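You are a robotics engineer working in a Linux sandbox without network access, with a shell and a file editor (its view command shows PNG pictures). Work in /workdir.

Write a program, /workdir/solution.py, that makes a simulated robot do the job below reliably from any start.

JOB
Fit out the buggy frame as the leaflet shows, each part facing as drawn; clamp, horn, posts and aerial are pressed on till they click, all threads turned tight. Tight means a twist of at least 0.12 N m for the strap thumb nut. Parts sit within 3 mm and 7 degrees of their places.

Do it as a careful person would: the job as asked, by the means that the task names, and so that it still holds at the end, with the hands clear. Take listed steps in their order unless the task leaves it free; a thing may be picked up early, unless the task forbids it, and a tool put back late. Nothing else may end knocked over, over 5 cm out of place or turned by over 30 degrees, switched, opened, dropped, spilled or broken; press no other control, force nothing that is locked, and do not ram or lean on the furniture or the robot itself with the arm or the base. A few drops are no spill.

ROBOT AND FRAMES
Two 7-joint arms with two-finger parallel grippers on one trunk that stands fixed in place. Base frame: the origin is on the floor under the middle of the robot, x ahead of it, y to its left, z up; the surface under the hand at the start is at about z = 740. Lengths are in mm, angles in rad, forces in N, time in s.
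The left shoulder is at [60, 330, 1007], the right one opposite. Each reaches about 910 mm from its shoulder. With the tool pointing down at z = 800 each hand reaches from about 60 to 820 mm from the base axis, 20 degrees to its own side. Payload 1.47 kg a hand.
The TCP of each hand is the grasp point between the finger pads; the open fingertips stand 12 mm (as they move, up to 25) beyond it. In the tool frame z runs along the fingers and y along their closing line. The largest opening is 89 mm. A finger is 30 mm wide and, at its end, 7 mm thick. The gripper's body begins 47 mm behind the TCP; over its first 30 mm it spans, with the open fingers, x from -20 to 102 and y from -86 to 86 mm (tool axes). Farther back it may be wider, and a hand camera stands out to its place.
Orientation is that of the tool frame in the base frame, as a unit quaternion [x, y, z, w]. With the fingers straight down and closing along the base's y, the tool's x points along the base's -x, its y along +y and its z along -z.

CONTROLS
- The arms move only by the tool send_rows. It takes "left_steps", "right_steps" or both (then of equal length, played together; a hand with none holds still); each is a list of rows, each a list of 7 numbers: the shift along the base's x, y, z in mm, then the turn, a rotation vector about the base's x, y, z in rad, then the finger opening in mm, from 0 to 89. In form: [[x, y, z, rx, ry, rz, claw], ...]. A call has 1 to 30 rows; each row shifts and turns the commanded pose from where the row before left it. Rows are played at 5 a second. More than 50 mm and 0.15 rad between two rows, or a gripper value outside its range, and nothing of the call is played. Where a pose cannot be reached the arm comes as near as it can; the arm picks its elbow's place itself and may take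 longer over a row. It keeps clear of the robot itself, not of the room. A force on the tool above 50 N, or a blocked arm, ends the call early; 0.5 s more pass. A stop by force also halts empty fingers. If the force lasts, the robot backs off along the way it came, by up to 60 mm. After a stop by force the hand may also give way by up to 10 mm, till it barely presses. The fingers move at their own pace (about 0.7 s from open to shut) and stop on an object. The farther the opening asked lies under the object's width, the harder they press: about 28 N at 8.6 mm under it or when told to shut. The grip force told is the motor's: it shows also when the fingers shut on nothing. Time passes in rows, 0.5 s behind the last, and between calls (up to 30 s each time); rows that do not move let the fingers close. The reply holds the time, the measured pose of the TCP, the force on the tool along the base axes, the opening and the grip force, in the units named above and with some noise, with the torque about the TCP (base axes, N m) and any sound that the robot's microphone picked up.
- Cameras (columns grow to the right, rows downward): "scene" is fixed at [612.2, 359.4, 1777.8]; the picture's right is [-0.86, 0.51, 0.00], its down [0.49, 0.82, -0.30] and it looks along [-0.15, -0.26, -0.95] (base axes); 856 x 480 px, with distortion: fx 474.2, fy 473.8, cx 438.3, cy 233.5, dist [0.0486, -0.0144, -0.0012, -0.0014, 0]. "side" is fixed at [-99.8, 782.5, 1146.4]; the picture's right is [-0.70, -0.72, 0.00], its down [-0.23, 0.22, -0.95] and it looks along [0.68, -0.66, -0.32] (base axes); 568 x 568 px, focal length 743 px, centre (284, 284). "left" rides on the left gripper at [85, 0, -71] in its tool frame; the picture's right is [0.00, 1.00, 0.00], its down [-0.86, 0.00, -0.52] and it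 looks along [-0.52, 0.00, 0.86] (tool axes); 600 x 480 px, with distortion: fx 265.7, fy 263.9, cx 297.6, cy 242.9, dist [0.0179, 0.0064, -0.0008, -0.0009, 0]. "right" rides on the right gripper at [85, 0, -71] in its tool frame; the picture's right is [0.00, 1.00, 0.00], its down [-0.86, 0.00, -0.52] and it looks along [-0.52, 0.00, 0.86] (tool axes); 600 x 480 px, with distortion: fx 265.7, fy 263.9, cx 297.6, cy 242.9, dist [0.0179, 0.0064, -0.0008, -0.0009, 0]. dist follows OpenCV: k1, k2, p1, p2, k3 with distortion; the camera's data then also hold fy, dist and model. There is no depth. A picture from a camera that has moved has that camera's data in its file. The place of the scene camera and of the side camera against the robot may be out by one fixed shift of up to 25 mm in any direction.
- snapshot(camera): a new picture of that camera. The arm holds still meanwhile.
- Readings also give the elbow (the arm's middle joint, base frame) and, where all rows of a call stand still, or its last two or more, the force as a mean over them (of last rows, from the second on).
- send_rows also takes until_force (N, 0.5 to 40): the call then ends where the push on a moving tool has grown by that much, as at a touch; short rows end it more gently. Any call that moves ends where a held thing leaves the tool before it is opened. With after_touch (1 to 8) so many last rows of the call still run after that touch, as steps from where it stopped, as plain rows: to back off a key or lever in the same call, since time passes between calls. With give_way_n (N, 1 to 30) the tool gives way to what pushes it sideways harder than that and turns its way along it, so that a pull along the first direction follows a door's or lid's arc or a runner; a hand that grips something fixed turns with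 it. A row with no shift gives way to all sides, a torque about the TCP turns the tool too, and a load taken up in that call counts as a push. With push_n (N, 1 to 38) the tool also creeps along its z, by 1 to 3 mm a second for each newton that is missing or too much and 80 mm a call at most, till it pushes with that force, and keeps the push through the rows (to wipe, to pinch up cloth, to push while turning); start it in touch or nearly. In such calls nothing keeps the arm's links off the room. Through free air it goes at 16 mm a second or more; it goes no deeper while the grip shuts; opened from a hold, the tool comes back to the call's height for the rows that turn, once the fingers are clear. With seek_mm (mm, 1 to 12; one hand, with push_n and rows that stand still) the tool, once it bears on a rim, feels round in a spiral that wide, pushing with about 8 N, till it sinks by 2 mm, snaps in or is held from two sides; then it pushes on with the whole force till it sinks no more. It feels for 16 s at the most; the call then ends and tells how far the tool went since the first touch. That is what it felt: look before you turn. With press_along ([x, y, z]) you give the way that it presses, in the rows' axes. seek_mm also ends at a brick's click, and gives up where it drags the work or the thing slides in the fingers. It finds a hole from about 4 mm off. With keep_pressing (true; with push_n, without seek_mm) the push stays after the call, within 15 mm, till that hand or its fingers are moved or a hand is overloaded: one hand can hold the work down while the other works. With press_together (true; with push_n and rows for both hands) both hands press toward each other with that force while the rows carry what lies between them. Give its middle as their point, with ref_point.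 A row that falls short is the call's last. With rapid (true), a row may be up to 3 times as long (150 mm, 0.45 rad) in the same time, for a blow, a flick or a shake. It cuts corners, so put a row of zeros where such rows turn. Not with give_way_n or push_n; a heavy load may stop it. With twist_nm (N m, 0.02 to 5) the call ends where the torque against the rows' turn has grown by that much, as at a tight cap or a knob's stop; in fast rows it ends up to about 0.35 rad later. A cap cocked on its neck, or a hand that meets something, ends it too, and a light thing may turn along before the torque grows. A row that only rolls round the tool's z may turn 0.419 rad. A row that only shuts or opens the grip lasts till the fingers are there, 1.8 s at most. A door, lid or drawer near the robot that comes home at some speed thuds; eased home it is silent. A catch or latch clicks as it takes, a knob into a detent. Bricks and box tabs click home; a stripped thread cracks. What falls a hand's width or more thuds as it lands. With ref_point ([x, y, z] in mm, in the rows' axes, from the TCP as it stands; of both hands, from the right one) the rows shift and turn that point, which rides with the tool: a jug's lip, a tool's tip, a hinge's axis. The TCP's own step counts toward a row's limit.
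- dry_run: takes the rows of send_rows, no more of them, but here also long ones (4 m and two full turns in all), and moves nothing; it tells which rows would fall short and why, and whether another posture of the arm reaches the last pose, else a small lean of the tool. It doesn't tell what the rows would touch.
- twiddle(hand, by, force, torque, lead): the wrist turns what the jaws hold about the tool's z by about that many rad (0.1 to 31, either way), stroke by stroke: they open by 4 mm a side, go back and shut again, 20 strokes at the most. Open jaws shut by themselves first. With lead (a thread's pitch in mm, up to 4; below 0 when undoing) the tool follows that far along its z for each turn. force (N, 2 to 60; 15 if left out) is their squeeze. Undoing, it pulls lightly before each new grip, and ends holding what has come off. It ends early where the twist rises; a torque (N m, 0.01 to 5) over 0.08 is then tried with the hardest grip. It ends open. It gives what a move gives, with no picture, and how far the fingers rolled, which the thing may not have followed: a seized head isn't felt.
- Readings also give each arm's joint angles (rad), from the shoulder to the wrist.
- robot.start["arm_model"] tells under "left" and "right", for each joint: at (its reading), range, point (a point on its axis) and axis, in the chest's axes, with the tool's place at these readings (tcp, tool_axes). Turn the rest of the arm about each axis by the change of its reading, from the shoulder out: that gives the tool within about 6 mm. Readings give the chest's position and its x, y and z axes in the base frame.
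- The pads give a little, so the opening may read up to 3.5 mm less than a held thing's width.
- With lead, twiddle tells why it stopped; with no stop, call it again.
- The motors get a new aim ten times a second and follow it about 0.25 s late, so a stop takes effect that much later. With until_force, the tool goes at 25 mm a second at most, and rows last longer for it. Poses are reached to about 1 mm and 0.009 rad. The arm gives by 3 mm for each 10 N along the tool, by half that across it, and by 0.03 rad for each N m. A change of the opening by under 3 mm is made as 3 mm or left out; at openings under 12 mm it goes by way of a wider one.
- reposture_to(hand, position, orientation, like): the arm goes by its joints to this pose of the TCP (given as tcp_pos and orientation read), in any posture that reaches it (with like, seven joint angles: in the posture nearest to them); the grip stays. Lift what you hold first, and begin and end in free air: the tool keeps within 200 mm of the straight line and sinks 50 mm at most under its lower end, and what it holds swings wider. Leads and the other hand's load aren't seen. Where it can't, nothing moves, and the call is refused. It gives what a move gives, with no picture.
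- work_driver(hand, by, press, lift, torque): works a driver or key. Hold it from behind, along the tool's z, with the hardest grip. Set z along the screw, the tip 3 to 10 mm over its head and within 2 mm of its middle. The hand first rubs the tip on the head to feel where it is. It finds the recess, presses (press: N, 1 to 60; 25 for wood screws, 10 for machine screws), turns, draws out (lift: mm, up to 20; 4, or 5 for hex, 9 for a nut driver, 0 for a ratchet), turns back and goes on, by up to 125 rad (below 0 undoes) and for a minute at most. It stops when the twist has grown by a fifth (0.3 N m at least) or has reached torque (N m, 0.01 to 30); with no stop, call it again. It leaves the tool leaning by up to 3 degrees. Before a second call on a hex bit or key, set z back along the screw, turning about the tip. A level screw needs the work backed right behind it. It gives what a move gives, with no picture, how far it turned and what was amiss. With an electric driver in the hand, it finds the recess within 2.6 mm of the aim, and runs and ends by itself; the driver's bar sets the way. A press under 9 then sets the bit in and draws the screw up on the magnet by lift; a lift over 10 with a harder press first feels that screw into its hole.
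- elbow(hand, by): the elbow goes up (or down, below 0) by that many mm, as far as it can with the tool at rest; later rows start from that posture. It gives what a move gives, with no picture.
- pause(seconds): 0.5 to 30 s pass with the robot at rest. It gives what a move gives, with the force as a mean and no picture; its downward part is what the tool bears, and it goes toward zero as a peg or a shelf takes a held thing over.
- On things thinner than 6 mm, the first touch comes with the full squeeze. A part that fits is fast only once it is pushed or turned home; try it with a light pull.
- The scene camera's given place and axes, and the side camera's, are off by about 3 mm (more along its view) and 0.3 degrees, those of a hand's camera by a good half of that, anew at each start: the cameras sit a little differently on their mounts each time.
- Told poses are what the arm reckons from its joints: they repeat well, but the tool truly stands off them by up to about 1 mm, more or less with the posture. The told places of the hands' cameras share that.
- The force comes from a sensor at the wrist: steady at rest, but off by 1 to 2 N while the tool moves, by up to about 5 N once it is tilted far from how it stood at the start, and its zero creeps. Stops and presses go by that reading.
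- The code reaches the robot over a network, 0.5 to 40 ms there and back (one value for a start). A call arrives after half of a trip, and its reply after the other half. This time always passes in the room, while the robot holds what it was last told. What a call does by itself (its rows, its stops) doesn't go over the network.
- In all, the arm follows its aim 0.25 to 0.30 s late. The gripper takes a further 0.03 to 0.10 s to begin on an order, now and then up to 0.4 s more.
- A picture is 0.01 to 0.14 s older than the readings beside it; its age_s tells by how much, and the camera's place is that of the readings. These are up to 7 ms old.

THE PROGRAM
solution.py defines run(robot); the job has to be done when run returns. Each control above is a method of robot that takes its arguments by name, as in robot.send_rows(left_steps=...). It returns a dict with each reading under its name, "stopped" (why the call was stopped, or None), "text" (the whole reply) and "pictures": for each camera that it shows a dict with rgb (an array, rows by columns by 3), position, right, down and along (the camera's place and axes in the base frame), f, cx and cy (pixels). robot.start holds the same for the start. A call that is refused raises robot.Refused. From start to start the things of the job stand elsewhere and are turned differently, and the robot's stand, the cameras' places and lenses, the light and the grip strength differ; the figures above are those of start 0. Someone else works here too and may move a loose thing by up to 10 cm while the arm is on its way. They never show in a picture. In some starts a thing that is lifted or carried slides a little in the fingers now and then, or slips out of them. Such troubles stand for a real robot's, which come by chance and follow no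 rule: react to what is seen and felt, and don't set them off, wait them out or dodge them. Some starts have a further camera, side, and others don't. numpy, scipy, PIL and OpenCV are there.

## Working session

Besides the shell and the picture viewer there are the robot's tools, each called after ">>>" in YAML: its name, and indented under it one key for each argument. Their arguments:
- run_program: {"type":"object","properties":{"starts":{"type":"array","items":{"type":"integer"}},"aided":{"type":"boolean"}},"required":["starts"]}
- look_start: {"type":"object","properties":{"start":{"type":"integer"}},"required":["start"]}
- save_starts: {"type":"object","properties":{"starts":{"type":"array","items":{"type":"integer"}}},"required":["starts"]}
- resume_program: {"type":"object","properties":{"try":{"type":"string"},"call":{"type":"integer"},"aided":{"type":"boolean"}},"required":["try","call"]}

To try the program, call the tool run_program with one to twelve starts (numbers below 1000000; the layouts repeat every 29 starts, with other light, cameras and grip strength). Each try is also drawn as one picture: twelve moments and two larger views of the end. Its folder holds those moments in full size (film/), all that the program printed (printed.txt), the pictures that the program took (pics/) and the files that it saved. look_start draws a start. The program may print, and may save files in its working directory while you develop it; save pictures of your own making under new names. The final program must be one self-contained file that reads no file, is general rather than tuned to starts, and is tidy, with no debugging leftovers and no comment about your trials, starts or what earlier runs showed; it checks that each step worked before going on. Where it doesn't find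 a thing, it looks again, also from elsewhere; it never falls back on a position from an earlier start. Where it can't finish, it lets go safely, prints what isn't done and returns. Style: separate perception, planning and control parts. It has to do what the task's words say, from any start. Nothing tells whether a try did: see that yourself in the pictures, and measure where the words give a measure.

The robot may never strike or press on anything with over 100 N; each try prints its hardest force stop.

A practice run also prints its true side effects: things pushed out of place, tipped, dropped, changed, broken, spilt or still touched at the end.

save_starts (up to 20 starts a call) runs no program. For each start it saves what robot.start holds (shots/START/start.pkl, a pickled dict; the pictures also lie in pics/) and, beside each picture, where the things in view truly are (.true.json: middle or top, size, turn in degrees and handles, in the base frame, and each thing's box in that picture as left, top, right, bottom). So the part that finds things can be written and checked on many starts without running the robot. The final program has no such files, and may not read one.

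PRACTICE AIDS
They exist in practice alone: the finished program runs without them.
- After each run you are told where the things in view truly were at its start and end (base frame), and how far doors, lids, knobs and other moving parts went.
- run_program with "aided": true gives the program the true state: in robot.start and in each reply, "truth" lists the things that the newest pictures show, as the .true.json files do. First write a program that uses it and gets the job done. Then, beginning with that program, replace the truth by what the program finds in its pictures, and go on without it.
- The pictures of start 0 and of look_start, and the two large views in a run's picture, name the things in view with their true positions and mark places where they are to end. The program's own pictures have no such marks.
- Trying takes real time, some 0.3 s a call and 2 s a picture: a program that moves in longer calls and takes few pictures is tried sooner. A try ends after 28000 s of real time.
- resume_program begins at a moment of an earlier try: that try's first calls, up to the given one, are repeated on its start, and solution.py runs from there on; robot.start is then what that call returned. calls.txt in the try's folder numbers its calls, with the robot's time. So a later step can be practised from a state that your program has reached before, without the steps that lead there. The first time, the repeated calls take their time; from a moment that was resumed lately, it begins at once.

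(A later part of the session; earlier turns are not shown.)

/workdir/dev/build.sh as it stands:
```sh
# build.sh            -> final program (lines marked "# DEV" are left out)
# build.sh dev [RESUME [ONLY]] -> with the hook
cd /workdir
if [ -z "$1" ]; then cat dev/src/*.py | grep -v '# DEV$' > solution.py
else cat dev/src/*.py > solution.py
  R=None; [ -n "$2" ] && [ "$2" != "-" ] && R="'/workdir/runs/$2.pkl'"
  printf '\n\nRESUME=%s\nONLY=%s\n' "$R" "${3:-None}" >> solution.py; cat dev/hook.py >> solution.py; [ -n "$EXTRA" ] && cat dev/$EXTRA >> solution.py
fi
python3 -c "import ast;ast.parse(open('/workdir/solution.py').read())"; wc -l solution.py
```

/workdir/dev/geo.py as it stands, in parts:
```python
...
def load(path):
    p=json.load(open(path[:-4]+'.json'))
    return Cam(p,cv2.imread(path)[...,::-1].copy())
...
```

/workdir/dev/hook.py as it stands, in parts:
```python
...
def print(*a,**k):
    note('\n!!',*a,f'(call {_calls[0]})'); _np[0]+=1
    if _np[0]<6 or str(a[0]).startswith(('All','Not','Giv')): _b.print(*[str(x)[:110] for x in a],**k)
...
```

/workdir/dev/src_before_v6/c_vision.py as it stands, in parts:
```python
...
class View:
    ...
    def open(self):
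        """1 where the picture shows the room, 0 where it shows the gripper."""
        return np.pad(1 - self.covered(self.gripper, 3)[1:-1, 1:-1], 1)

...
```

View /workdir/runs/066_start266/film.png

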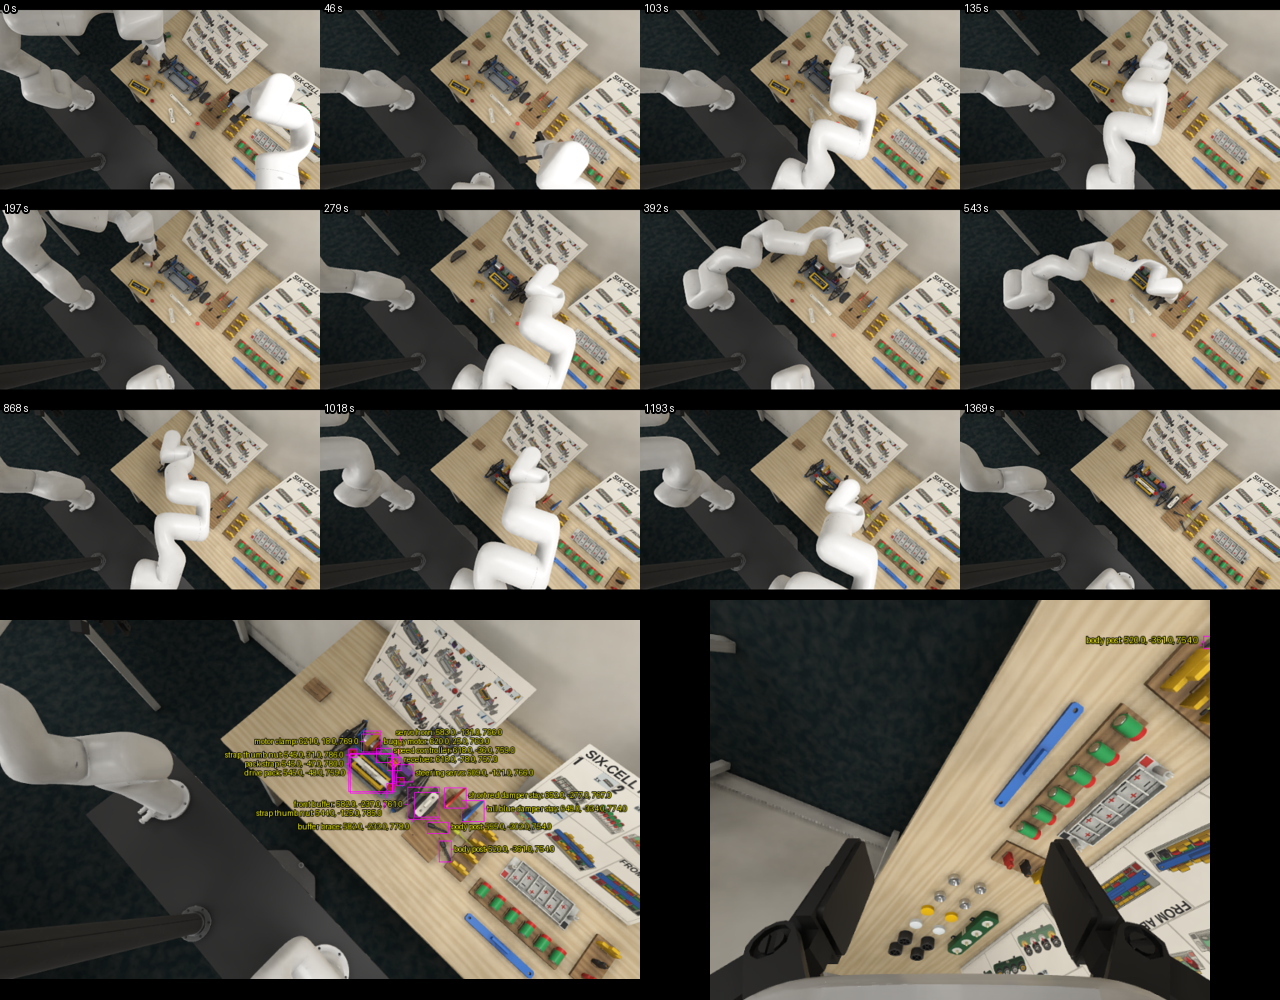

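```bash
cd /workdir; head -3 runs/066_start266/calls.txt | cut -c1-200; grep -n -i 'twiddle\|stopped\|left the tool' runs/066_start266/calls.txt | cut -c1-200 | head -20; ls runs/066_start266/pics | wc -l; cat dev/offl.py
```

```text
1 1.2 s elbow
2 2.2 s send_rows
3 3.9 s reposture_to
455:455 702.8 s twiddle
458:458 782.9 s twiddle
362
"""views from a final run's pictures"""
from lib import *
def pics(run): return sorted(glob.glob(f'/workdir/runs/{run}/pics/*.png'),key=lambda p:int(os.path.basename(p).split('_')[0]))
def tool_of(p):
    cam=pose(p['position'],Rotation.from_matrix(np.array([p['right'],p['down'],p['along']]).T).as_matrix())
    return cam@inverse(TOLD)
TOLD=pose((85, 0, -70.7), turn(-0.5433 * Y) @ turn(np.pi / 2 * Z))
class Run:
    def __init__(s,run):
        s.P=[p for p in pics(run) if not os.path.basename(p).startswith('000')]; s.cams={'left':Camera(),'right':Camera()}; s.survey=[]
        for side in s.cams:
            own=[s.view(int(os.path.basename(p).split('_')[0])) for p in s.P[:12] if side in p]
            s.cams[side].calibrate(own); s.survey+=own
    def view(s,n,opening=88.8):
        path=next(p for p in s.P if int(os.path.basename(p).split('_')[0])==n); p=loadpic(path)
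        return View(p,s.cams['left' if 'left' in path else 'right'],tool_of(p),opening)
```

```bash
cd /workdir; sed -n '455,520p' runs/066_start266/calls.txt | awk '{printf "%s:%s:%s ", $1,$2,substr($4,1,4)}'; echo; python3 - <<'E'
import glob,os,json
calls=[l.split() for l in open('runs/066_start266/calls.txt')]
snaps=[c for c in calls if c[3].startswith('snap')]
P=sorted(glob.glob('runs/066_start266/pics/*.png'),key=lambda p:int(os.path.basename(p).split('_')[0]))
print(len(snaps),len(P),[os.path.basename(p) for p in P[:6]])
P=[p for p in P if not os.path.basename(p).startswith('000')]
for c,p in zip(snaps,P):
    if 455<int(c[0])<530: print(c[0],c[1],os.path.basename(p),[round(x) for x in json.load(open(p[:-4]+'.json'))['position']],end=' | ')
E
cat dev/mont.py
```

```text
455:702.8:twid 456:702.8:snap 457:703.9:send 458:782.9:twid 459:784.8:send 460:786.0:send 461:787.5:send 462:787.5:snap 463:787.9:dry_ 464:790.0:send 465:790.1:snap 466:791.3:send 467:794.2:send 468:795.4:send 469:796.8:send 470:797.7:send 471:797.7:snap 472:797.9:dry_ 473:801.0:send 474:801.1:snap 475:802.2:send 476:802.2:snap 477:803.4:send 478:804.3:send 479:805.8:send 480:807.1:send 481:808.9:send 482:810.6:send 483:811.6:send 484:812.5:send 485:813.8:send 486:814.8:send 487:815.7:send 488:816.7:send 489:817.6:send 490:819.1:send 491:820.3:send 492:821.3:send 493:822.2:send 494:824.4:send 495:825.3:send 496:826.3:send 497:827.2:send 498:828.2:send 499:830.4:send 500:831.4:send 501:832.4:send 502:833.3:send 503:834.3:send 504:836.3:send 505:837.3:send 506:838.2:send 507:839.2:send 508:840.1:send 509:842.2:send 510:843.2:send 511:844.1:send 512:845.1:send 513:847.1:send 514:848.0:send 515:849.0:send 516:849.9:send 517:850.9:send 518:852.7:send 519:853.7:send 520:854.6:send 
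177 181 ['000_scene.png', '000_left.png', '000_right.png', '000_side.png', '009_left.png', '011_left.png']
456 702.8 499_right.png [458, -96, 869] | 462 787.5 506_right.png [569, 9, 931] | 465 790.1 509_right.png [386, -195, 897] | 471 797.7 515_right.png [387, -195, 883] | 474 801.1 518_right.png [625, 128, 897] | 476 802.2 520_right.png [624, 129, 876] | import sys, cv2, numpy as np
def montage(ims, cols, scale=1.0, labels=None):
    ims=[cv2.resize(i,None,fx=scale,fy=scale,interpolation=cv2.INTER_AREA if scale<1 else cv2.INTER_CUBIC) if scale!=1 else i.copy() for i in ims]
    h=max(i.shape[0] for i in ims); w=max(i.shape[1] for i in ims)
    rows=(len(ims)+cols-1)//cols
    out=np.zeros((rows*h,cols*w,3),np.uint8)
    for k,i in enumerate(ims):
        if i.ndim==2: i=cv2.cvtColor(i,cv2.COLOR_GRAY2BGR)
        if labels: cv2.putText(i,str(labels[k]),(4,16),0,0.55,(0,0,0),3); cv2.putText(i,str(labels[k]),(4,16),0,0.55,(0,255,255),1)
        out[k//cols*h:k//cols*h+i.shape[0],k%cols*w:k%cols*w+i.shape[1]]=i
    return out
if __name__=='__main__':
    out,cols,scale=sys.argv[1],int(sys.argv[2]),float(sys.argv[3])
    fs=sys.argv[4:]
    cv2.imwrite(out,montage([cv2.imread(f) for f in fs],cols,scale,[f[-28:] for f in fs]))
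```

```bash
cd /workdir; sed -n '520,575p' runs/066_start266/calls.txt | awk '{printf "%s:%s:%s ", $1,$2,substr($4,1,4)}'; echo; P=$(ls runs/066_start266/pics/*.png | awk -F/ '{split($NF,a,"_"); if (a[1]+0>=515) print}' | head -12); echo $P | sed 's#runs/066_start266/pics/##g'; python3 dev/mont.py out/m266.png 4 0.66 $P
```

```text
520:854.6:send 521:855.6:send 522:856.6:send 523:858.6:send 524:859.6:send 525:860.6:send 526:861.5:send 527:862.5:send 528:864.4:send 529:865.4:send 530:866.4:send 531:867.4:send 532:868.4:send 533:870.3:send 534:871.3:send 535:872.2:send 536:873.2:send 537:874.1:send 538:876.1:send 539:877.1:send 540:878.4:send 541:878.5:dry_ 542:879.5:send 543:879.5:snap 544:879.7:dry_ 545:881.4:send 546:882.3:send 547:882.4:dry_ 548:883.6:send 549:883.6:snap 550:884.4:dry_ 551:886.0:send 552:886.0:snap 553:886.1:dry_ 554:888.7:send 555:888.7:snap 556:891.6:dry_ 557:892.6:send 558:892.6:snap 559:892.7:dry_ 560:895.4:send 561:895.5:snap 562:898.5:dry_ 563:899.4:send 564:899.4:snap 565:900.8:send 566:903.8:send 567:905.1:send 568:906.5:send 569:907.9:send 570:909.8:send 571:911.0:send 572:912.5:send 573:912.6:snap 574:912.8:dry_ 575:913.8:send 
515_right.png 518_right.png 520_right.png 589_right.png 595_right.png 598_right.png 601_right.png 604_right.png 607_right.png 610_right.png 619_right.png 622_right.png
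```

View /workdir/out/m266.png

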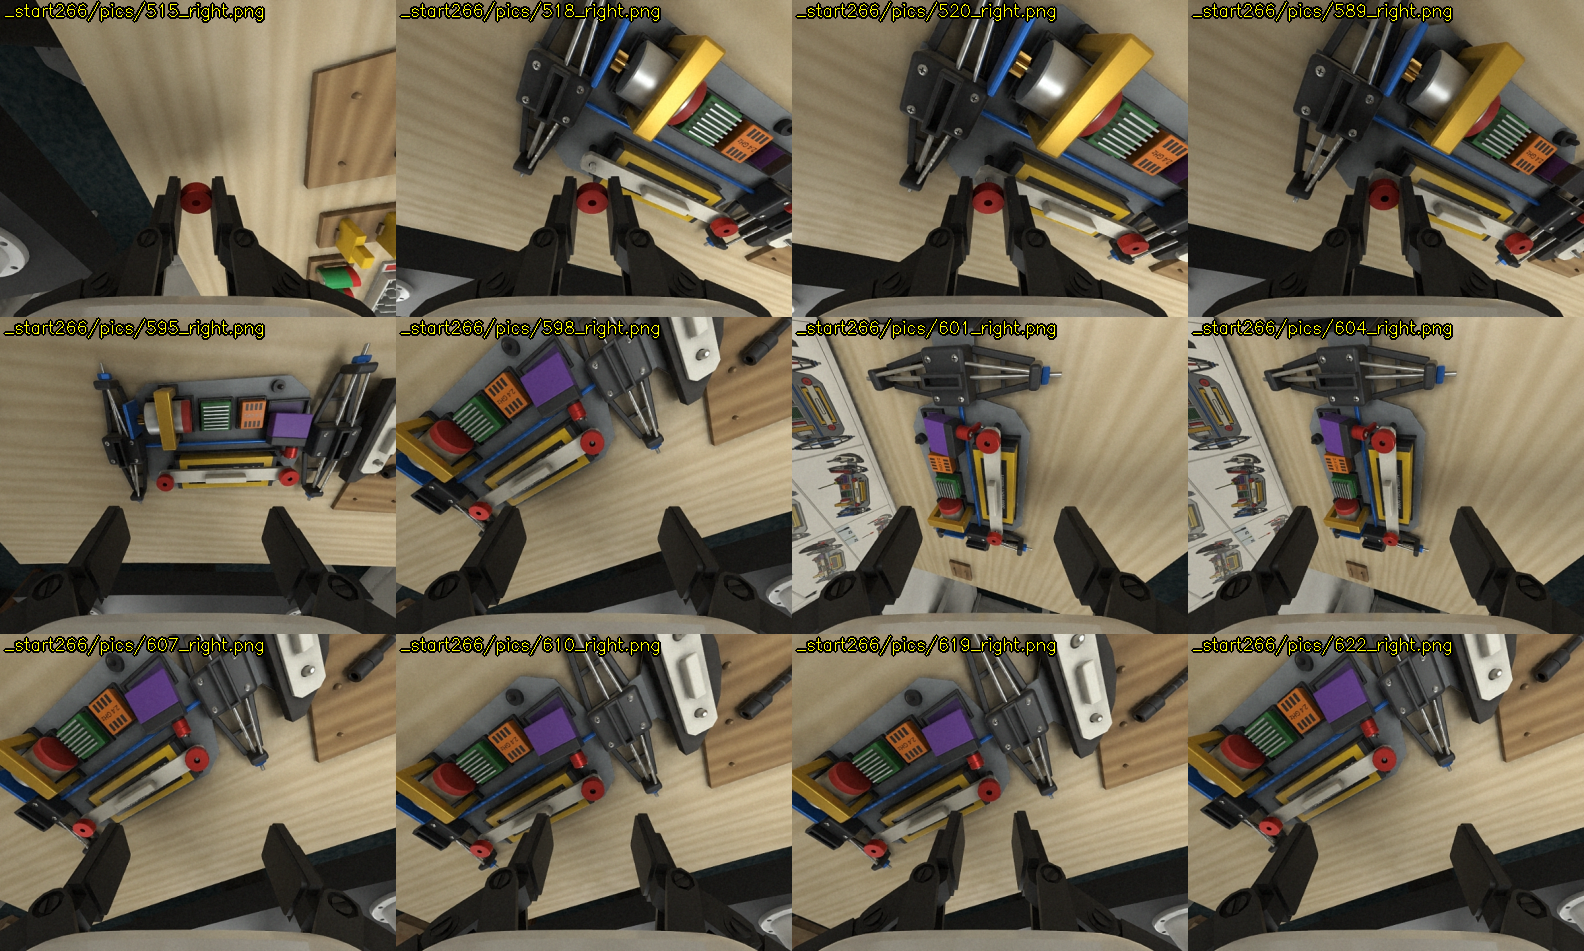

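```bash
cd /workdir; for n in 520 589; do python3 -c "import json;print(json.load(open('runs/066_start266/pics/${n}_right.json'))['position'])"; done; P=$(ls runs/066_start269/pics/*.png | tail -4); python3 dev/mont.py out/m269.png 2 0.8 $P; bash dev/build.sh dev - '[0,1,2,3,4,5,6,7,8,9,10,11]'; sed -n 95,330p dev/src/e_planning.py
```

```text
[623.9, 129.1, 876.0]
[621.4, 133.0, 896.8]
2701 solution.py
                 + wrapped(self.bearing(goal) - self.bearing(start)))
        return rough + wrapped(lean_and_yaw(goal)[1] - lean_and_yaw(start)[1] - rough)


def between(start, goal, winding=None, step=40.0):
    """Poses of the tool, one for each row, that lead evenly from start to goal."""
    (lean, yaw), (last_lean, last_yaw) = lean_and_yaw(start), lean_and_yaw(goal)
    winding = wrapped(last_yaw - yaw) if winding is None else winding
    shift, tilt = goal[:3, 3] - start[:3, 3], last_lean - lean
    swing = np.hypot(winding, np.linalg.norm(tilt)) + 0.5 * np.linalg.norm(tilt)
    count = int(np.ceil(max(np.linalg.norm(shift) / step, swing / 0.14) - 1e-4))
    return [tool_pose(start[:3, 3] + k * shift, yaw + k * winding, lean + k * tilt)
            for k in np.arange(1, count + 1) / max(count, 1)]


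PLAY = 12    # how much wider than a thing the fingers come to it
RELEASE = 4  # and leave it


def pinch_grips(shape, point, line, width, ways, cost):
    """The grips at one pinch with the fingers pointing these ways: (tool's pose, width, how poor it is)."""
    skin = shape.skin[::len(shape.skin) // 400 + 1]
    for along, side in itertools.product(ways, (1, -1)):
        axes = np.array([np.cross(side * line, along), side * line, along]).T
        local = (skin - point) @ axes
        wide = local[np.abs(local[:, 1]) > width / 2 + 0.8]
        for depth, offset in itertools.product((4.5, 6, 7.5, 11), (0, 6, -6, 9, -9, 11, -11)):
            tcp = np.array([offset, 0, depth - fingertip(width)])
            if np.any((np.abs(wide[:, 0] - offset) < 17.5) & (wide[:, 2] < depth + 1.5)):
                continue
            behind = local[local[:, 2] < tcp[2] - 40] - tcp
            if min(part.distance(behind, 6).min(initial=6) for part in (PALM, CASING)) >= 6:
                shallow = max(8 - min(depth - 1.8, 14.4 - abs(offset)), 0)
                yield pose(point + axes @ tcp, axes), width, cost + 0.5 * shallow + 0.05 * abs(offset) - 0.02 * depth


@functools.cache
def square_grips(name, spare=False):
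    """The grips, in a thing's axes, whose pads lie square on it: at its usual pinches or at its spare ones."""
    kind, grips = KINDS[name], []
    for number, (point, line, width) in enumerate(kind.spares if spare else kind.pinches):
        line = unit(line)
        first = unit(line * line[2] - Z) if abs(line[2]) < 0.9 else X
        ways = turn(np.outer(np.radians(np.arange(0, 360, 10)), line)) @ first
        grips += pinch_grips(kind.shape, point, line, width, ways, 8 if spare else number)
    return grips


def skew_grips(thing, cramped):
    """Grips that close askew on a thing as it lies: good for fetching it, not for seating it.

    For a cramped place they are also off centre, and close not quite level.
    """
    kind, up, grips = thing.kind, thing.place[2, :3], []
    shifts = list(itertools.product((0, 9, -9, 17, -17), (0, 0.2, -0.2))) if cramped else [(0, 0)]
    for point, square, _ in [*kind.pinches, *(kind.spares if thing.fallen else [])]:
        if abs(unit(square) @ up) > 0.3:
            continue
        most = 90 if kind.turns == ROUND and abs(up[2]) > 0.9 else 45
        for skew in np.radians(np.arange(-most, most + 1, 7.5)):
            across = turn(up * skew) @ unit(np.cross(up, square))
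            line, offsets = np.cross(across, up), kind.shape.skin - point
            extent = offsets[np.abs(offsets @ across) < 20] @ line
            ways = turn(np.outer(np.radians(np.arange(-60, 61, 10 if cramped else 5)), line)) @ -up
            for aside, roll in shifts:
                width, rolled = np.ptp(extent) + 2 * abs(aside), turn(across * roll)
                middle = point + line * (aside + (extent.max() + extent.min()) / 2) + up * abs(roll) * (width / 2 + 7)
                if width < 80 and abs(roll) * width < 7:
                    grips += pinch_grips(kind.shape, middle, rolled @ line, width, ways @ rolled.T,
                                         3 * abs(skew) + 0.5 * abs(aside))
    return grips


def spread(solids, spacing):
    """Points on the faces and edges of solids, about so far apart."""
    shape = Shape(solids, spacing / 4)
    points = np.vstack([shape.edge_points, shape.skin])
    points = points[np.argsort(np.linalg.norm(wrapped(points, spacing), axis=1))]
    return np.vstack([shape.corners, points[np.unique(np.round(points / spacing), axis=0, return_index=True)[1]]])


class Terrain:
    """The heights of all that the gripper has to keep clear of."""

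    FINGERS = np.vstack([FINGER.corners, FINGER.edge_points[::3]])
    LINKS = spread(LINK.solids, 12)
    BODY = spread(PALM.solids + CASING.solids + [peg("white", 0, 0, -290, -185, 55, sides=12)], 12)

    def __init__(self, scene, *without):
        unknown = cv2.resize(scene.unknown, FINE.size[::-1], interpolation=cv2.INTER_NEAREST)
        self.heights = np.maximum(FINE.heights(scene.bodies(*without), scene.level), unknown)
        self.near, self.middling, self.wide = (cv2.dilate(self.heights, np.ones((size, size), np.uint8))
                                               for size in (3, 7, 17))

    @staticmethod
    def over(heights, tools, points):
        """For each pose of the tool, how high its lowest point is over the heights."""
        points = points @ tools[:, :3, :3].transpose(0, 2, 1) + tools[:, None, :3, 3]
        return (points[..., 2] - heights[FINE.index(points)]).min(1)

    def clearances(self, tools, openings, for_fingers, for_body):
        """How far the fingers, and the rest of the gripper, are over the heights given for them."""
        openings = np.broadcast_to(openings, len(tools))
        tips = np.c_[0 * openings, openings / 2, fingertip(openings)][:, None]
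        fingers, links = (np.hstack([points + tips, (points + tips) * (1, -1, 1)])
                          for points in (self.FINGERS, self.LINKS))
        return (self.over(for_fingers, tools, fingers),
                np.minimum(self.over(for_body, tools, links), self.over(for_body, tools, self.BODY)))

    def gaps(self, tools, opening):
        """How far the whole gripper is over all that is near it."""
        return np.minimum(*self.clearances(tools, opening, self.wide, self.wide))

    def admits(self, tools, widths, play, tight=False):
        """Whether the gripper can close at these poses, and come there with its fingers opened by play."""
        heights, spare = ((self.heights, self.middling), 0.3) if tight else ((self.near, self.wide), 1.0)
        good = np.ones(len(tools), bool)
        for back, wider in ((0, 0), (0, play), (12, play), (30, play), (60, play)):
            some = np.flatnonzero(good)
            fingers, body = self.clearances(tools[some] @ pose(-back * Z), np.minimum(widths[some] + wider, 89),
                                            *heights)
            good[some] = (fingers > 0.8 * spare) & (body > 5 * spare)
        return good

    def room(self, tool, width):
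        """By how much the fingers can open round a thing at this pose; 0 if they hardly can."""
        return next((play for play in (PLAY, 8, 6, RELEASE)
                     if self.admits(tool[None], np.array([width]), play, tight=True)), 0)


@dataclass
class Leg:
    """One pick and put: by which hand, with which grip, and from and to which poses of the thing."""
    side: str
    grip: np.ndarray
    width: float
    source: np.ndarray
    target: np.ndarray
    cost: float
    square: bool
    last: bool = True


class Stances:
    """For one arm and each grip, the best of some poses of a thing; closely checked only on demand."""

    def __init__(self, planner, side, places, play, extra=0.0, seating=False):
        self.arm, self.places, self.play = planner.arms[side], np.array(places), play
        self.terrain, self.grips, self.widths = planner.terrain, planner.grips, planner.widths
        tools = self.places[:, None] @ planner.grips
        tilt = np.arccos(np.clip(-tools[..., 2, 2], -1, 1))
        roll = np.abs(tools[..., 2, 1])
        span = np.linalg.norm(wrist_of(tools) - self.arm.shoulder, axis=-1)
        lowest = (tools[..., 2, 3] + fingertip(planner.widths) * tools[..., 2, 2] - 13.5 * np.abs(tools[..., 2, 0])
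                  - planner.widths / 2 * roll)
        good = ((tilt < (1.6 if planner.thing.fallen else 1.25)) & (tools[..., 2, 0] > -0.7)
                & (span < 730) & (span > 170) & (lowest > planner.scene.level))
        slant = tilt + 2 * roll
        costs = 3 * slant + seating * (2 * slant + 20 * np.maximum(slant - 0.36, 0)) + np.reshape(extra, (-1, 1))
        costs += 15 * np.maximum(tilt - 1.25, 0)
        costs += np.maximum(span - 640, 0) / 60 + np.maximum(300 - span, 0) / 40 + self.arm.misgivings(tools)
        self.costs = np.where(good, costs, np.inf)
        self.sure = np.zeros(self.costs.shape, bool)
        for failed in planner.shunned:
            off = np.abs(tools - failed)
            self.costs += 3 * ((off[..., :3, 3].max(-1) < 30) & (off[..., :3, :3].max((-1, -2)) < 0.25))

    def prefer(self, tool, extra):
        """Makes those poses cheaper that are turned like the tool."""
        self.costs += extra + 0.25 * (3 - np.einsum("pij,gjk,ik->pg", self.places[:, :3, :3],
                                                    self.grips[:, :3, :3], tool[:3, :3], optimize=True))

    def check(self, grips):
        """Tries the cheapest poses for these grips against the terrain and the arm's reach."""
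        doubtful = np.where(self.sure[:, grips], np.inf, self.costs[:, grips])
        doubtful[np.argsort(np.argsort(doubtful, 0), 0) >= 4] = np.inf
        known = np.where(self.sure[:, grips], self.costs[:, grips], np.inf).min(0)
        at, by = np.nonzero(np.isfinite(doubtful) & (doubtful <= known))
        by = grips[by]
        tools = self.places[at] @ self.grips[by]
        good = self.terrain.admits(tools, self.widths[by], min(self.play, 6), tight=True)
        for poses, span in ((tools, SPAN), (tools + pose(40 * Z) - np.eye(4), SPAN), (tools @ pose(-60 * Z), SPAN + 8)):
            if good.any():
                good[good] = self.arm.solve(poses[good], span)[1]
        self.sure[at, by] = True
        self.costs[at[~good], by[~good]] = np.inf
        self.costs[at[good], by[good]] += 4 * ~self.terrain.admits(tools[good], self.widths[by[good]], self.play)


class Planner:
    """Chooses hands, grips and resting places that take a thing to its seat."""

    def __init__(self, hands, scene, thing, step=None, shunned=(), grips="square"):
        """shunned are poses of the tool that went wrong before; grips is "square", "skew" or "cramped"."""
        self.scene, self.thing, self.step, self.shunned = scene, thing, step, shunned
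        self.square = square = grips == "square"
        self.holder = next((hand for hand in hands.values() if hand.thing is thing), None)
        self.arms = {side: hand.arm for side, hand in hands.items() if self.holder in (None, hand)}
        self.terrain = Terrain(scene, thing)
        spares = square_grips(thing.name, True) if thing.fallen and not self.holder else []
        if self.holder:
            choice = [(inverse(self.holder.hold), self.holder.width, 0.0)]
        else:
            choice = ([] if square else skew_grips(thing, grips == "cramped")) or square_grips(thing.name)
        self.grips, self.widths, self.costs = map(np.array, zip(*choice, *spares))
        self.spare = np.arange(len(self.grips)) >= len(choice)
        sources = thing.kind.variants(thing.place) if square and not self.holder else [thing.place]
        self.picks = self.stances(sources, PLAY)
        for side, picks in self.picks.items():
            picks.prefer(hands[side].tool, 1.0 * hands[side].parked)
            if self.holder:
                picks.costs[:], picks.sure[:] = 0, True

    def stances(self, *details):
        return {side: Stances(self, side, *details) for side in self.arms}

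    def seats(self):
        """The stances at the seat. A spare grip makes nothing fast; a nut is turned on the tool's axis."""
        seats = self.stances(self.thing.kind.variants(self.scene.seat(self.step)), RELEASE, 0, True)
        off_axis = np.linalg.norm(self.grips[:, :2, 3] + 15 * self.grips[:, :2, 2], axis=1)
        askew = ((self.grips[:, 2, 2] > -0.997) | (off_axis > 2)) & (self.step.fastening == "thread")
        for stances in seats.values():
            stances.costs[:, askew | (self.spare & bool(self.step.fastening))] = np.inf
        return seats

    def leg(self, picks, puts):
        """The cheapest leg from one of the picks to one of the puts."""
        while True:
            totals = {side: self.costs + picks[side].costs.min(0) + puts[side].costs.min(0) for side in self.arms}
            side = min(totals, key=lambda side: totals[side].min())
            order = np.argsort(totals[side])[:min(40, np.isfinite(totals[side]).sum())]
            if not len(order):
                return None
            ends = picks[side], puts[side]
            chosen = [end.costs[:, order[0]].argmin() for end in ends]
```

View /workdir/out/m269.png

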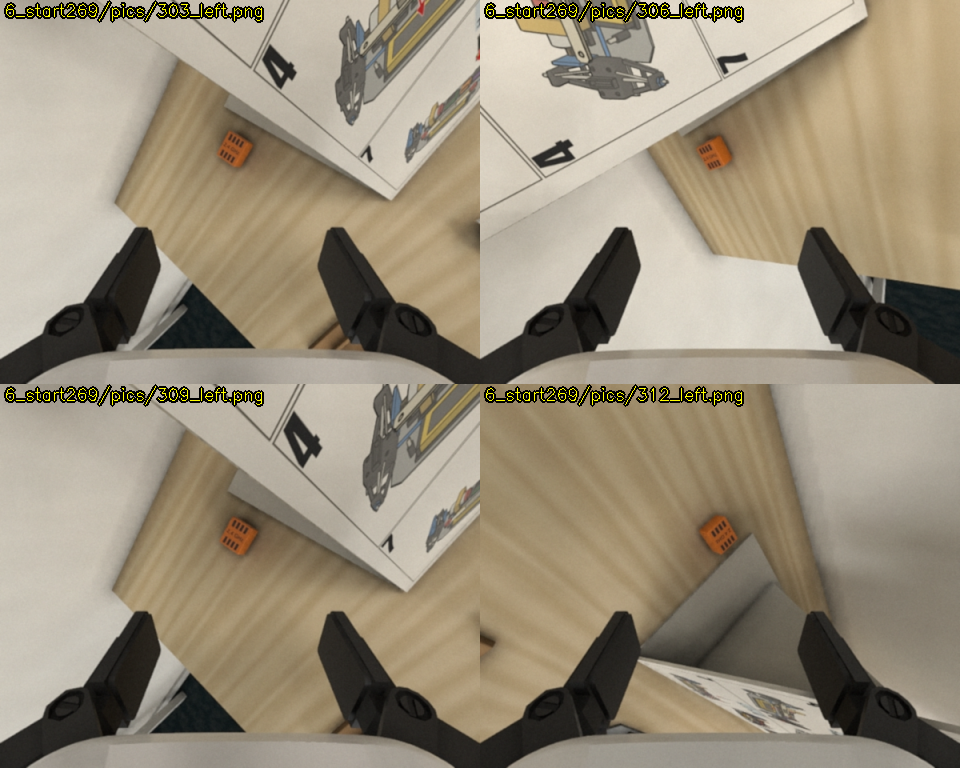

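>>> run_program:
  starts: [266,269]
  aided: true

```text
start 266: the program ran to its end; ended at 1079 s after 570 calls; force stops 0; side effects: none; picture: runs/067_start266/film.png
truly, at the start (base frame, mm): buggy motor middle [485.0, 250.0, 758.0], turned -53.0 degrees; speed controller middle [746.0, 294.0, 751.0], turned 60.0 degrees; receiver middle [424.0, 166.0, 749.0], turned -30.0 degrees; steering servo middle [359.0, -273.0, 762.0], turned -166.0 degrees; drive pack middle [344.0, 150.0, 751.0], turned -76.0 degrees; pack strap middle [444.0, -103.0, 749.0], turned -93.0 degrees; front buffer middle [491.0, 330.0, 749.0], turned 85.0 degrees; buffer brace middle [359.0, -111.0, 748.0], turned 144.0 degrees; short red damper stay middle [650.0, -253.0, 767.0], turned -90.0 degrees; tall blue damper stay middle [650.0, -309.0, 774.0], turned -90.0 degrees; motor clamp middle [443.0, 81.0, 748.0], turned 23.0 degrees; strap thumb nut middle [340.0, 34.0, 746.0], turned -115.0 degrees; body post middle [538.0, -251.0, 778.0], turned -90.0 degrees; strap thumb nut middle [428.0, -251.0, 746.0], turned -65.0 degrees; body post middle [538.0, -311.0, 778.0], turned -90.0 degrees; servo horn middle [567.0, -219.0, 746.0], turned -1.0 degrees
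truly, at the end (base frame, mm): buggy motor middle [616.0, 78.0, 762.0], turned -92.0 degrees; speed controller middle [612.0, 18.0, 755.0], turned -92.0 degrees; receiver middle [612.0, -24.0, 753.0], turned 89.0 degrees; steering servo middle [611.0, -67.0, 766.0], turned -91.0 degrees; drive pack middle [539.0, 7.0, 755.0], turned 89.0 degrees; pack strap middle [538.0, 8.0, 776.0], turned 88.0 degrees; front buffer middle [572.0, -182.0, 753.0], turned -91.0 degrees; buffer brace middle [571.0, -179.0, 770.0], turned -91.0 degrees; short red damper stay middle [650.0, -253.0, 767.0], turned -90.0 degrees; tall blue damper stay middle [650.0, -309.0, 774.0], turned -90.0 degrees; motor clamp middle [616.0, 72.0, 767.0], turned 89.0 degrees; strap thumb nut middle [540.0, 86.0, 779.0], turned -104.0 degrees; body post middle [538.0, -251.0, 778.0], turned -90.0 degrees; strap thumb nut middle [536.0, -70.0, 779.0], turned 118.0 degrees; body post middle [538.0, -311.0, 778.0], turned -90.0 degrees; servo horn middle [602.0, -76.0, 791.0], turned -95.0 degrees
motor: the motor slipped
horn: the horn is not home
All parts are fitted.

start 269: the program ran to its end; ended at 1124 s after 589 calls; force stops 0; side effects: none; picture: runs/067_start269/film.png
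truly, at the start (base frame, mm): buggy motor middle [473.0, 221.0, 758.0], turned 107.0 degrees; speed controller middle [486.0, 131.0, 751.0], turned -100.0 degrees; receiver middle [822.0, 99.0, 749.0], turned -178.0 degrees; steering servo middle [464.0, -425.0, 762.0], turned 164.0 degrees; drive pack middle [433.0, -20.0, 751.0], turned -21.0 degrees; pack strap middle [384.0, -376.0, 749.0], turned -92.0 degrees; front buffer middle [586.0, 141.0, 749.0], turned -84.0 degrees; buffer brace middle [422.0, -250.0, 748.0], turned 92.0 degrees; short red damper stay middle [709.0, -335.0, 767.0], turned -89.0 degrees; tall blue damper stay middle [710.0, -391.0, 774.0], turned -89.0 degrees; motor clamp middle [608.0, 222.0, 748.0], turned 162.0 degrees; strap thumb nut middle [472.0, -328.0, 746.0], turned -171.0 degrees; body post middle [597.0, -335.0, 778.0], turned -89.0 degrees; strap thumb nut middle [396.0, -186.0, 746.0], turned 0.0 degrees; body post middle [598.0, -395.0, 778.0], turned -89.0 degrees; servo horn middle [412.0, -91.0, 746.0], turned 94.0 degrees
truly, at the end (base frame, mm): buggy motor middle [668.0, -21.0, 762.0], turned -90.0 degrees; speed controller middle [666.0, -81.0, 755.0], turned 90.0 degrees; receiver middle [666.0, -124.0, 753.0], turned 90.0 degrees; steering servo middle [666.0, -166.0, 766.0], turned -90.0 degrees; drive pack middle [592.0, -93.0, 755.0], turned -90.0 degrees; pack strap middle [592.0, -94.0, 776.0], turned 90.0 degrees; front buffer middle [630.0, -282.0, 753.0], turned -90.0 degrees; buffer brace middle [630.0, -280.0, 770.0], turned 90.0 degrees; short red damper stay middle [709.0, -335.0, 767.0], turned -89.0 degrees; tall blue damper stay middle [710.0, -391.0, 774.0], turned -89.0 degrees; motor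 clamp middle [668.0, -28.0, 767.0], turned 90.0 degrees; strap thumb nut middle [592.0, -16.0, 779.0], turned 95.0 degrees; body post middle [597.0, -335.0, 778.0], turned -89.0 degrees; strap thumb nut middle [592.0, -172.0, 779.0], turned -12.0 degrees; body post middle [598.0, -395.0, 778.0], turned -89.0 degrees; servo horn middle [657.0, -176.0, 791.0], turned -91.0 degrees
motor: the motor is not home
nut: the nut slipped
All parts are fitted.
```

```bash
cd /workdir; cat > solution.py <<'E'
import numpy as np
def show(tag, r):
    nuts=[(np.round(t['centre'],1).tolist(),round(t.get('tilt',0),1)) for t in r.get('truth',[]) if 'nut' in t['name'] or 'strap' in t['name']]
    print(tag, r['right_tcp_pos'], r['right_contact_force'], r['right_torque'], r['right_opening'], r['stopped'], r.get('heard'), nuts)
def run(robot):
    show('start', robot.start)
    show('look', robot.snapshot(camera='right'))
    for dz in (1.5,1.5,1.5,1.5):
        show('up', robot.send_rows(right_steps=[[0,0,dz,0,0,0,0]]+[[0]*7]*2))
    show('look', robot.snapshot(camera='right'))
E
grep -n "centre" dev/hook.py | head -3
```

```text
21:    t=min(T,key=lambda t:np.linalg.norm(thing.middle-t['centre']))
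23:    return f"TRUE {(t['centre']-thing.middle).round(1)} tilt {t.get('tilt')}/{tilt:.0f} yaw {t['yaw']}/{np.degrees(yaw_of(thing.place)):.0f}"
```

>>> resume_program:
  try: "066_start266"
  call: 479
  aided: true

```text
start 266: the program crashed; ended at 806 s after 1 calls; force stops 0; side effects: bg nut1 is still touched; picture: runs/068_start266/film.png
truly, at the start (base frame, mm): buggy motor middle [485.0, 250.0, 758.0], turned -53.0 degrees; speed controller middle [746.0, 294.0, 751.0], turned 60.0 degrees; receiver middle [424.0, 166.0, 749.0], turned -30.0 degrees; steering servo middle [359.0, -273.0, 762.0], turned -166.0 degrees; drive pack middle [344.0, 150.0, 751.0], turned -76.0 degrees; pack strap middle [444.0, -103.0, 749.0], turned -93.0 degrees; front buffer middle [491.0, 330.0, 749.0], turned 85.0 degrees; buffer brace middle [359.0, -111.0, 748.0], turned 144.0 degrees; short red damper stay middle [650.0, -253.0, 767.0], turned -90.0 degrees; tall blue damper stay middle [650.0, -309.0, 774.0], turned -90.0 degrees; motor clamp middle [443.0, 81.0, 748.0], turned 23.0 degrees; strap thumb nut middle [340.0, 34.0, 746.0], turned -115.0 degrees; body post middle [538.0, -251.0, 778.0], turned -90.0 degrees; strap thumb nut middle [428.0, -251.0, 746.0], turned -65.0 degrees; body post middle [538.0, -311.0, 778.0], turned -90.0 degrees; servo horn middle [567.0, -219.0, 746.0], turned -1.0 degrees
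truly, at the end (base frame, mm): buggy motor middle [617.0, 80.0, 762.0], turned -92.0 degrees; speed controller middle [613.0, 19.0, 755.0], turned -92.0 degrees; receiver middle [612.0, -23.0, 753.0], turned 88.0 degrees; steering servo middle [610.0, -66.0, 766.0], turned -92.0 degrees; drive pack middle [539.0, 10.0, 755.0], turned -92.0 degrees; pack strap middle [539.0, 11.0, 776.0], turned 88.0 degrees; front buffer middle [570.0, -180.0, 753.0], turned -92.0 degrees; buffer brace middle [570.0, -178.0, 770.0], turned 88.0 degrees; short red damper stay middle [650.0, -253.0, 767.0], turned -90.0 degrees; tall blue damper stay middle [650.0, -309.0, 774.0], turned -90.0 degrees; motor clamp middle [617.0, 73.0, 767.0], turned 88.0 degrees; strap thumb nut middle [536.0, -68.0, 779.0], turned -101.0 degrees; body post middle [538.0, -251.0, 778.0], turned -90.0 degrees; strap thumb nut middle [541.0, 88.0, 784.0], turned -106.0 degrees; body post middle [538.0, -311.0, 778.0], turned -90.0 degrees; servo horn middle [601.0, -75.0, 791.0], turned -92.0 degrees
start [543.5, 88.9, 806.7] [0.1, -0.5, 0.7] [0.1, -0.07, 0.01] 22.1 stopped in row 5 (right hand): the force on the tool changed by as much as was asked; the commanded pose now lies on the row's line, as far along as the tool got None [([539.0, 11.0, 776.0], 0), ([536.0, -68.0, 779.0], 0), ([541.0, 88.0, 784.0], 0)]
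Traceback (most recent call last):
  File "solution.py", line 7, in run
    show('look', robot.snapshot(camera='right'))
    ~~~~^^^^^^^^^^^^^^^^^^^^^^^^^^^^^^^^^^^^^^^^
  File "solution.py", line 4, in show
    print(tag, r['right_tcp_pos'], r['right_contact_force'], r['right_torque'], r['right_opening'], r['stopped'], r.get('heard'), nuts)
               ~^^^^^^^^^^^^^^^^^
KeyError: 'right_tcp_pos'
```

```bash
cd /workdir; cat > solution.py <<'E'
import numpy as np
def show(tag, r):
    nuts=[(np.round(t['centre'],1).tolist(),round(t.get('tilt',0),1)) for t in r.get('truth',[]) if 'nut' in t['name'] or 'strap' in t['name']]
    print(tag, *[r.get(k) for k in ('right_tcp_pos','right_contact_force','right_opening','heard')], str(r.get('stopped'))[:60], nuts*(tag=='look'))
def run(robot):
    show('start', robot.start)
    show('look', robot.snapshot(camera='right'))
    for dz in (1.5,1.5,1.5,1.5):
        show('up', robot.send_rows(right_steps=[[0,0,dz,0,0,0,0]]+[[0]*7]*2))
    show('look', robot.snapshot(camera='right'))
E
```

```text
(no output)
```

>>> resume_program:
  try: "066_start266"
  call: 481
  aided: true

```text
start 266: the program ran to its end; ended at 814 s after 6 calls; force stops 0; side effects: bg nut1 is still touched; picture: runs/069_start266/film.png
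truly, at the start (base frame, mm): buggy motor middle [485.0, 250.0, 758.0], turned -53.0 degrees; speed controller middle [746.0, 294.0, 751.0], turned 60.0 degrees; receiver middle [424.0, 166.0, 749.0], turned -30.0 degrees; steering servo middle [359.0, -273.0, 762.0], turned -166.0 degrees; drive pack middle [344.0, 150.0, 751.0], turned -76.0 degrees; pack strap middle [444.0, -103.0, 749.0], turned -93.0 degrees; front buffer middle [491.0, 330.0, 749.0], turned 85.0 degrees; buffer brace middle [359.0, -111.0, 748.0], turned 144.0 degrees; short red damper stay middle [650.0, -253.0, 767.0], turned -90.0 degrees; tall blue damper stay middle [650.0, -309.0, 774.0], turned -90.0 degrees; motor clamp middle [443.0, 81.0, 748.0], turned 23.0 degrees; strap thumb nut middle [340.0, 34.0, 746.0], turned -115.0 degrees; body post middle [538.0, -251.0, 778.0], turned -90.0 degrees; strap thumb nut middle [428.0, -251.0, 746.0], turned -65.0 degrees; body post middle [538.0, -311.0, 778.0], turned -90.0 degrees; servo horn middle [567.0, -219.0, 746.0], turned -1.0 degrees
truly, at the end (base frame, mm): buggy motor middle [616.0, 80.0, 762.0], turned -92.0 degrees; speed controller middle [613.0, 19.0, 755.0], turned -92.0 degrees; receiver middle [611.0, -23.0, 753.0], turned 88.0 degrees; steering servo middle [610.0, -65.0, 766.0], turned -92.0 degrees; drive pack middle [538.0, 10.0, 755.0], turned -92.0 degrees; pack strap middle [538.0, 11.0, 776.0], turned 88.0 degrees; front buffer middle [570.0, -180.0, 753.0], turned -92.0 degrees; buffer brace middle [570.0, -178.0, 770.0], turned 88.0 degrees; short red damper stay middle [650.0, -253.0, 767.0], turned -90.0 degrees; tall blue damper stay middle [650.0, -309.0, 774.0], turned -90.0 degrees; motor clamp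 middle [616.0, 73.0, 767.0], turned 88.0 degrees; strap thumb nut middle [535.0, -68.0, 779.0], turned -100.0 degrees; body post middle [538.0, -251.0, 778.0], turned -90.0 degrees; strap thumb nut middle [541.0, 88.0, 793.0], turned -106.0 degrees; body post middle [538.0, -311.0, 778.0], turned -90.0 degrees; servo horn middle [601.0, -75.0, 791.0], turned -92.0 degrees
start [543.6, 89.0, 809.9] [-0.3, -0.5, 0.0] 22.1 None None []
look None None None None None [([538.0, 11.0, 776.0], 0), ([535.0, -68.0, 779.0], 0), ([541.0, 88.0, 787.0], 0)]
up [543.7, 88.9, 811.9] [-0.4, -0.5, 0.0] 22.1 None None []
up [543.8, 89.0, 812.9] [-0.5, -0.5, 0.0] 21.6 None None []
up [543.6, 88.9, 815.0] [-0.4, -0.4, -0.1] 21.6 None None []
up [543.6, 88.9, 815.7] [-0.1, -0.3, -0.1] 21.6 None None []
look None None None None None [([538.0, 11.0, 776.0], 0), ([535.0, -68.0, 779.0], 0), ([541.0, 88.0, 793.0], 0)]
```

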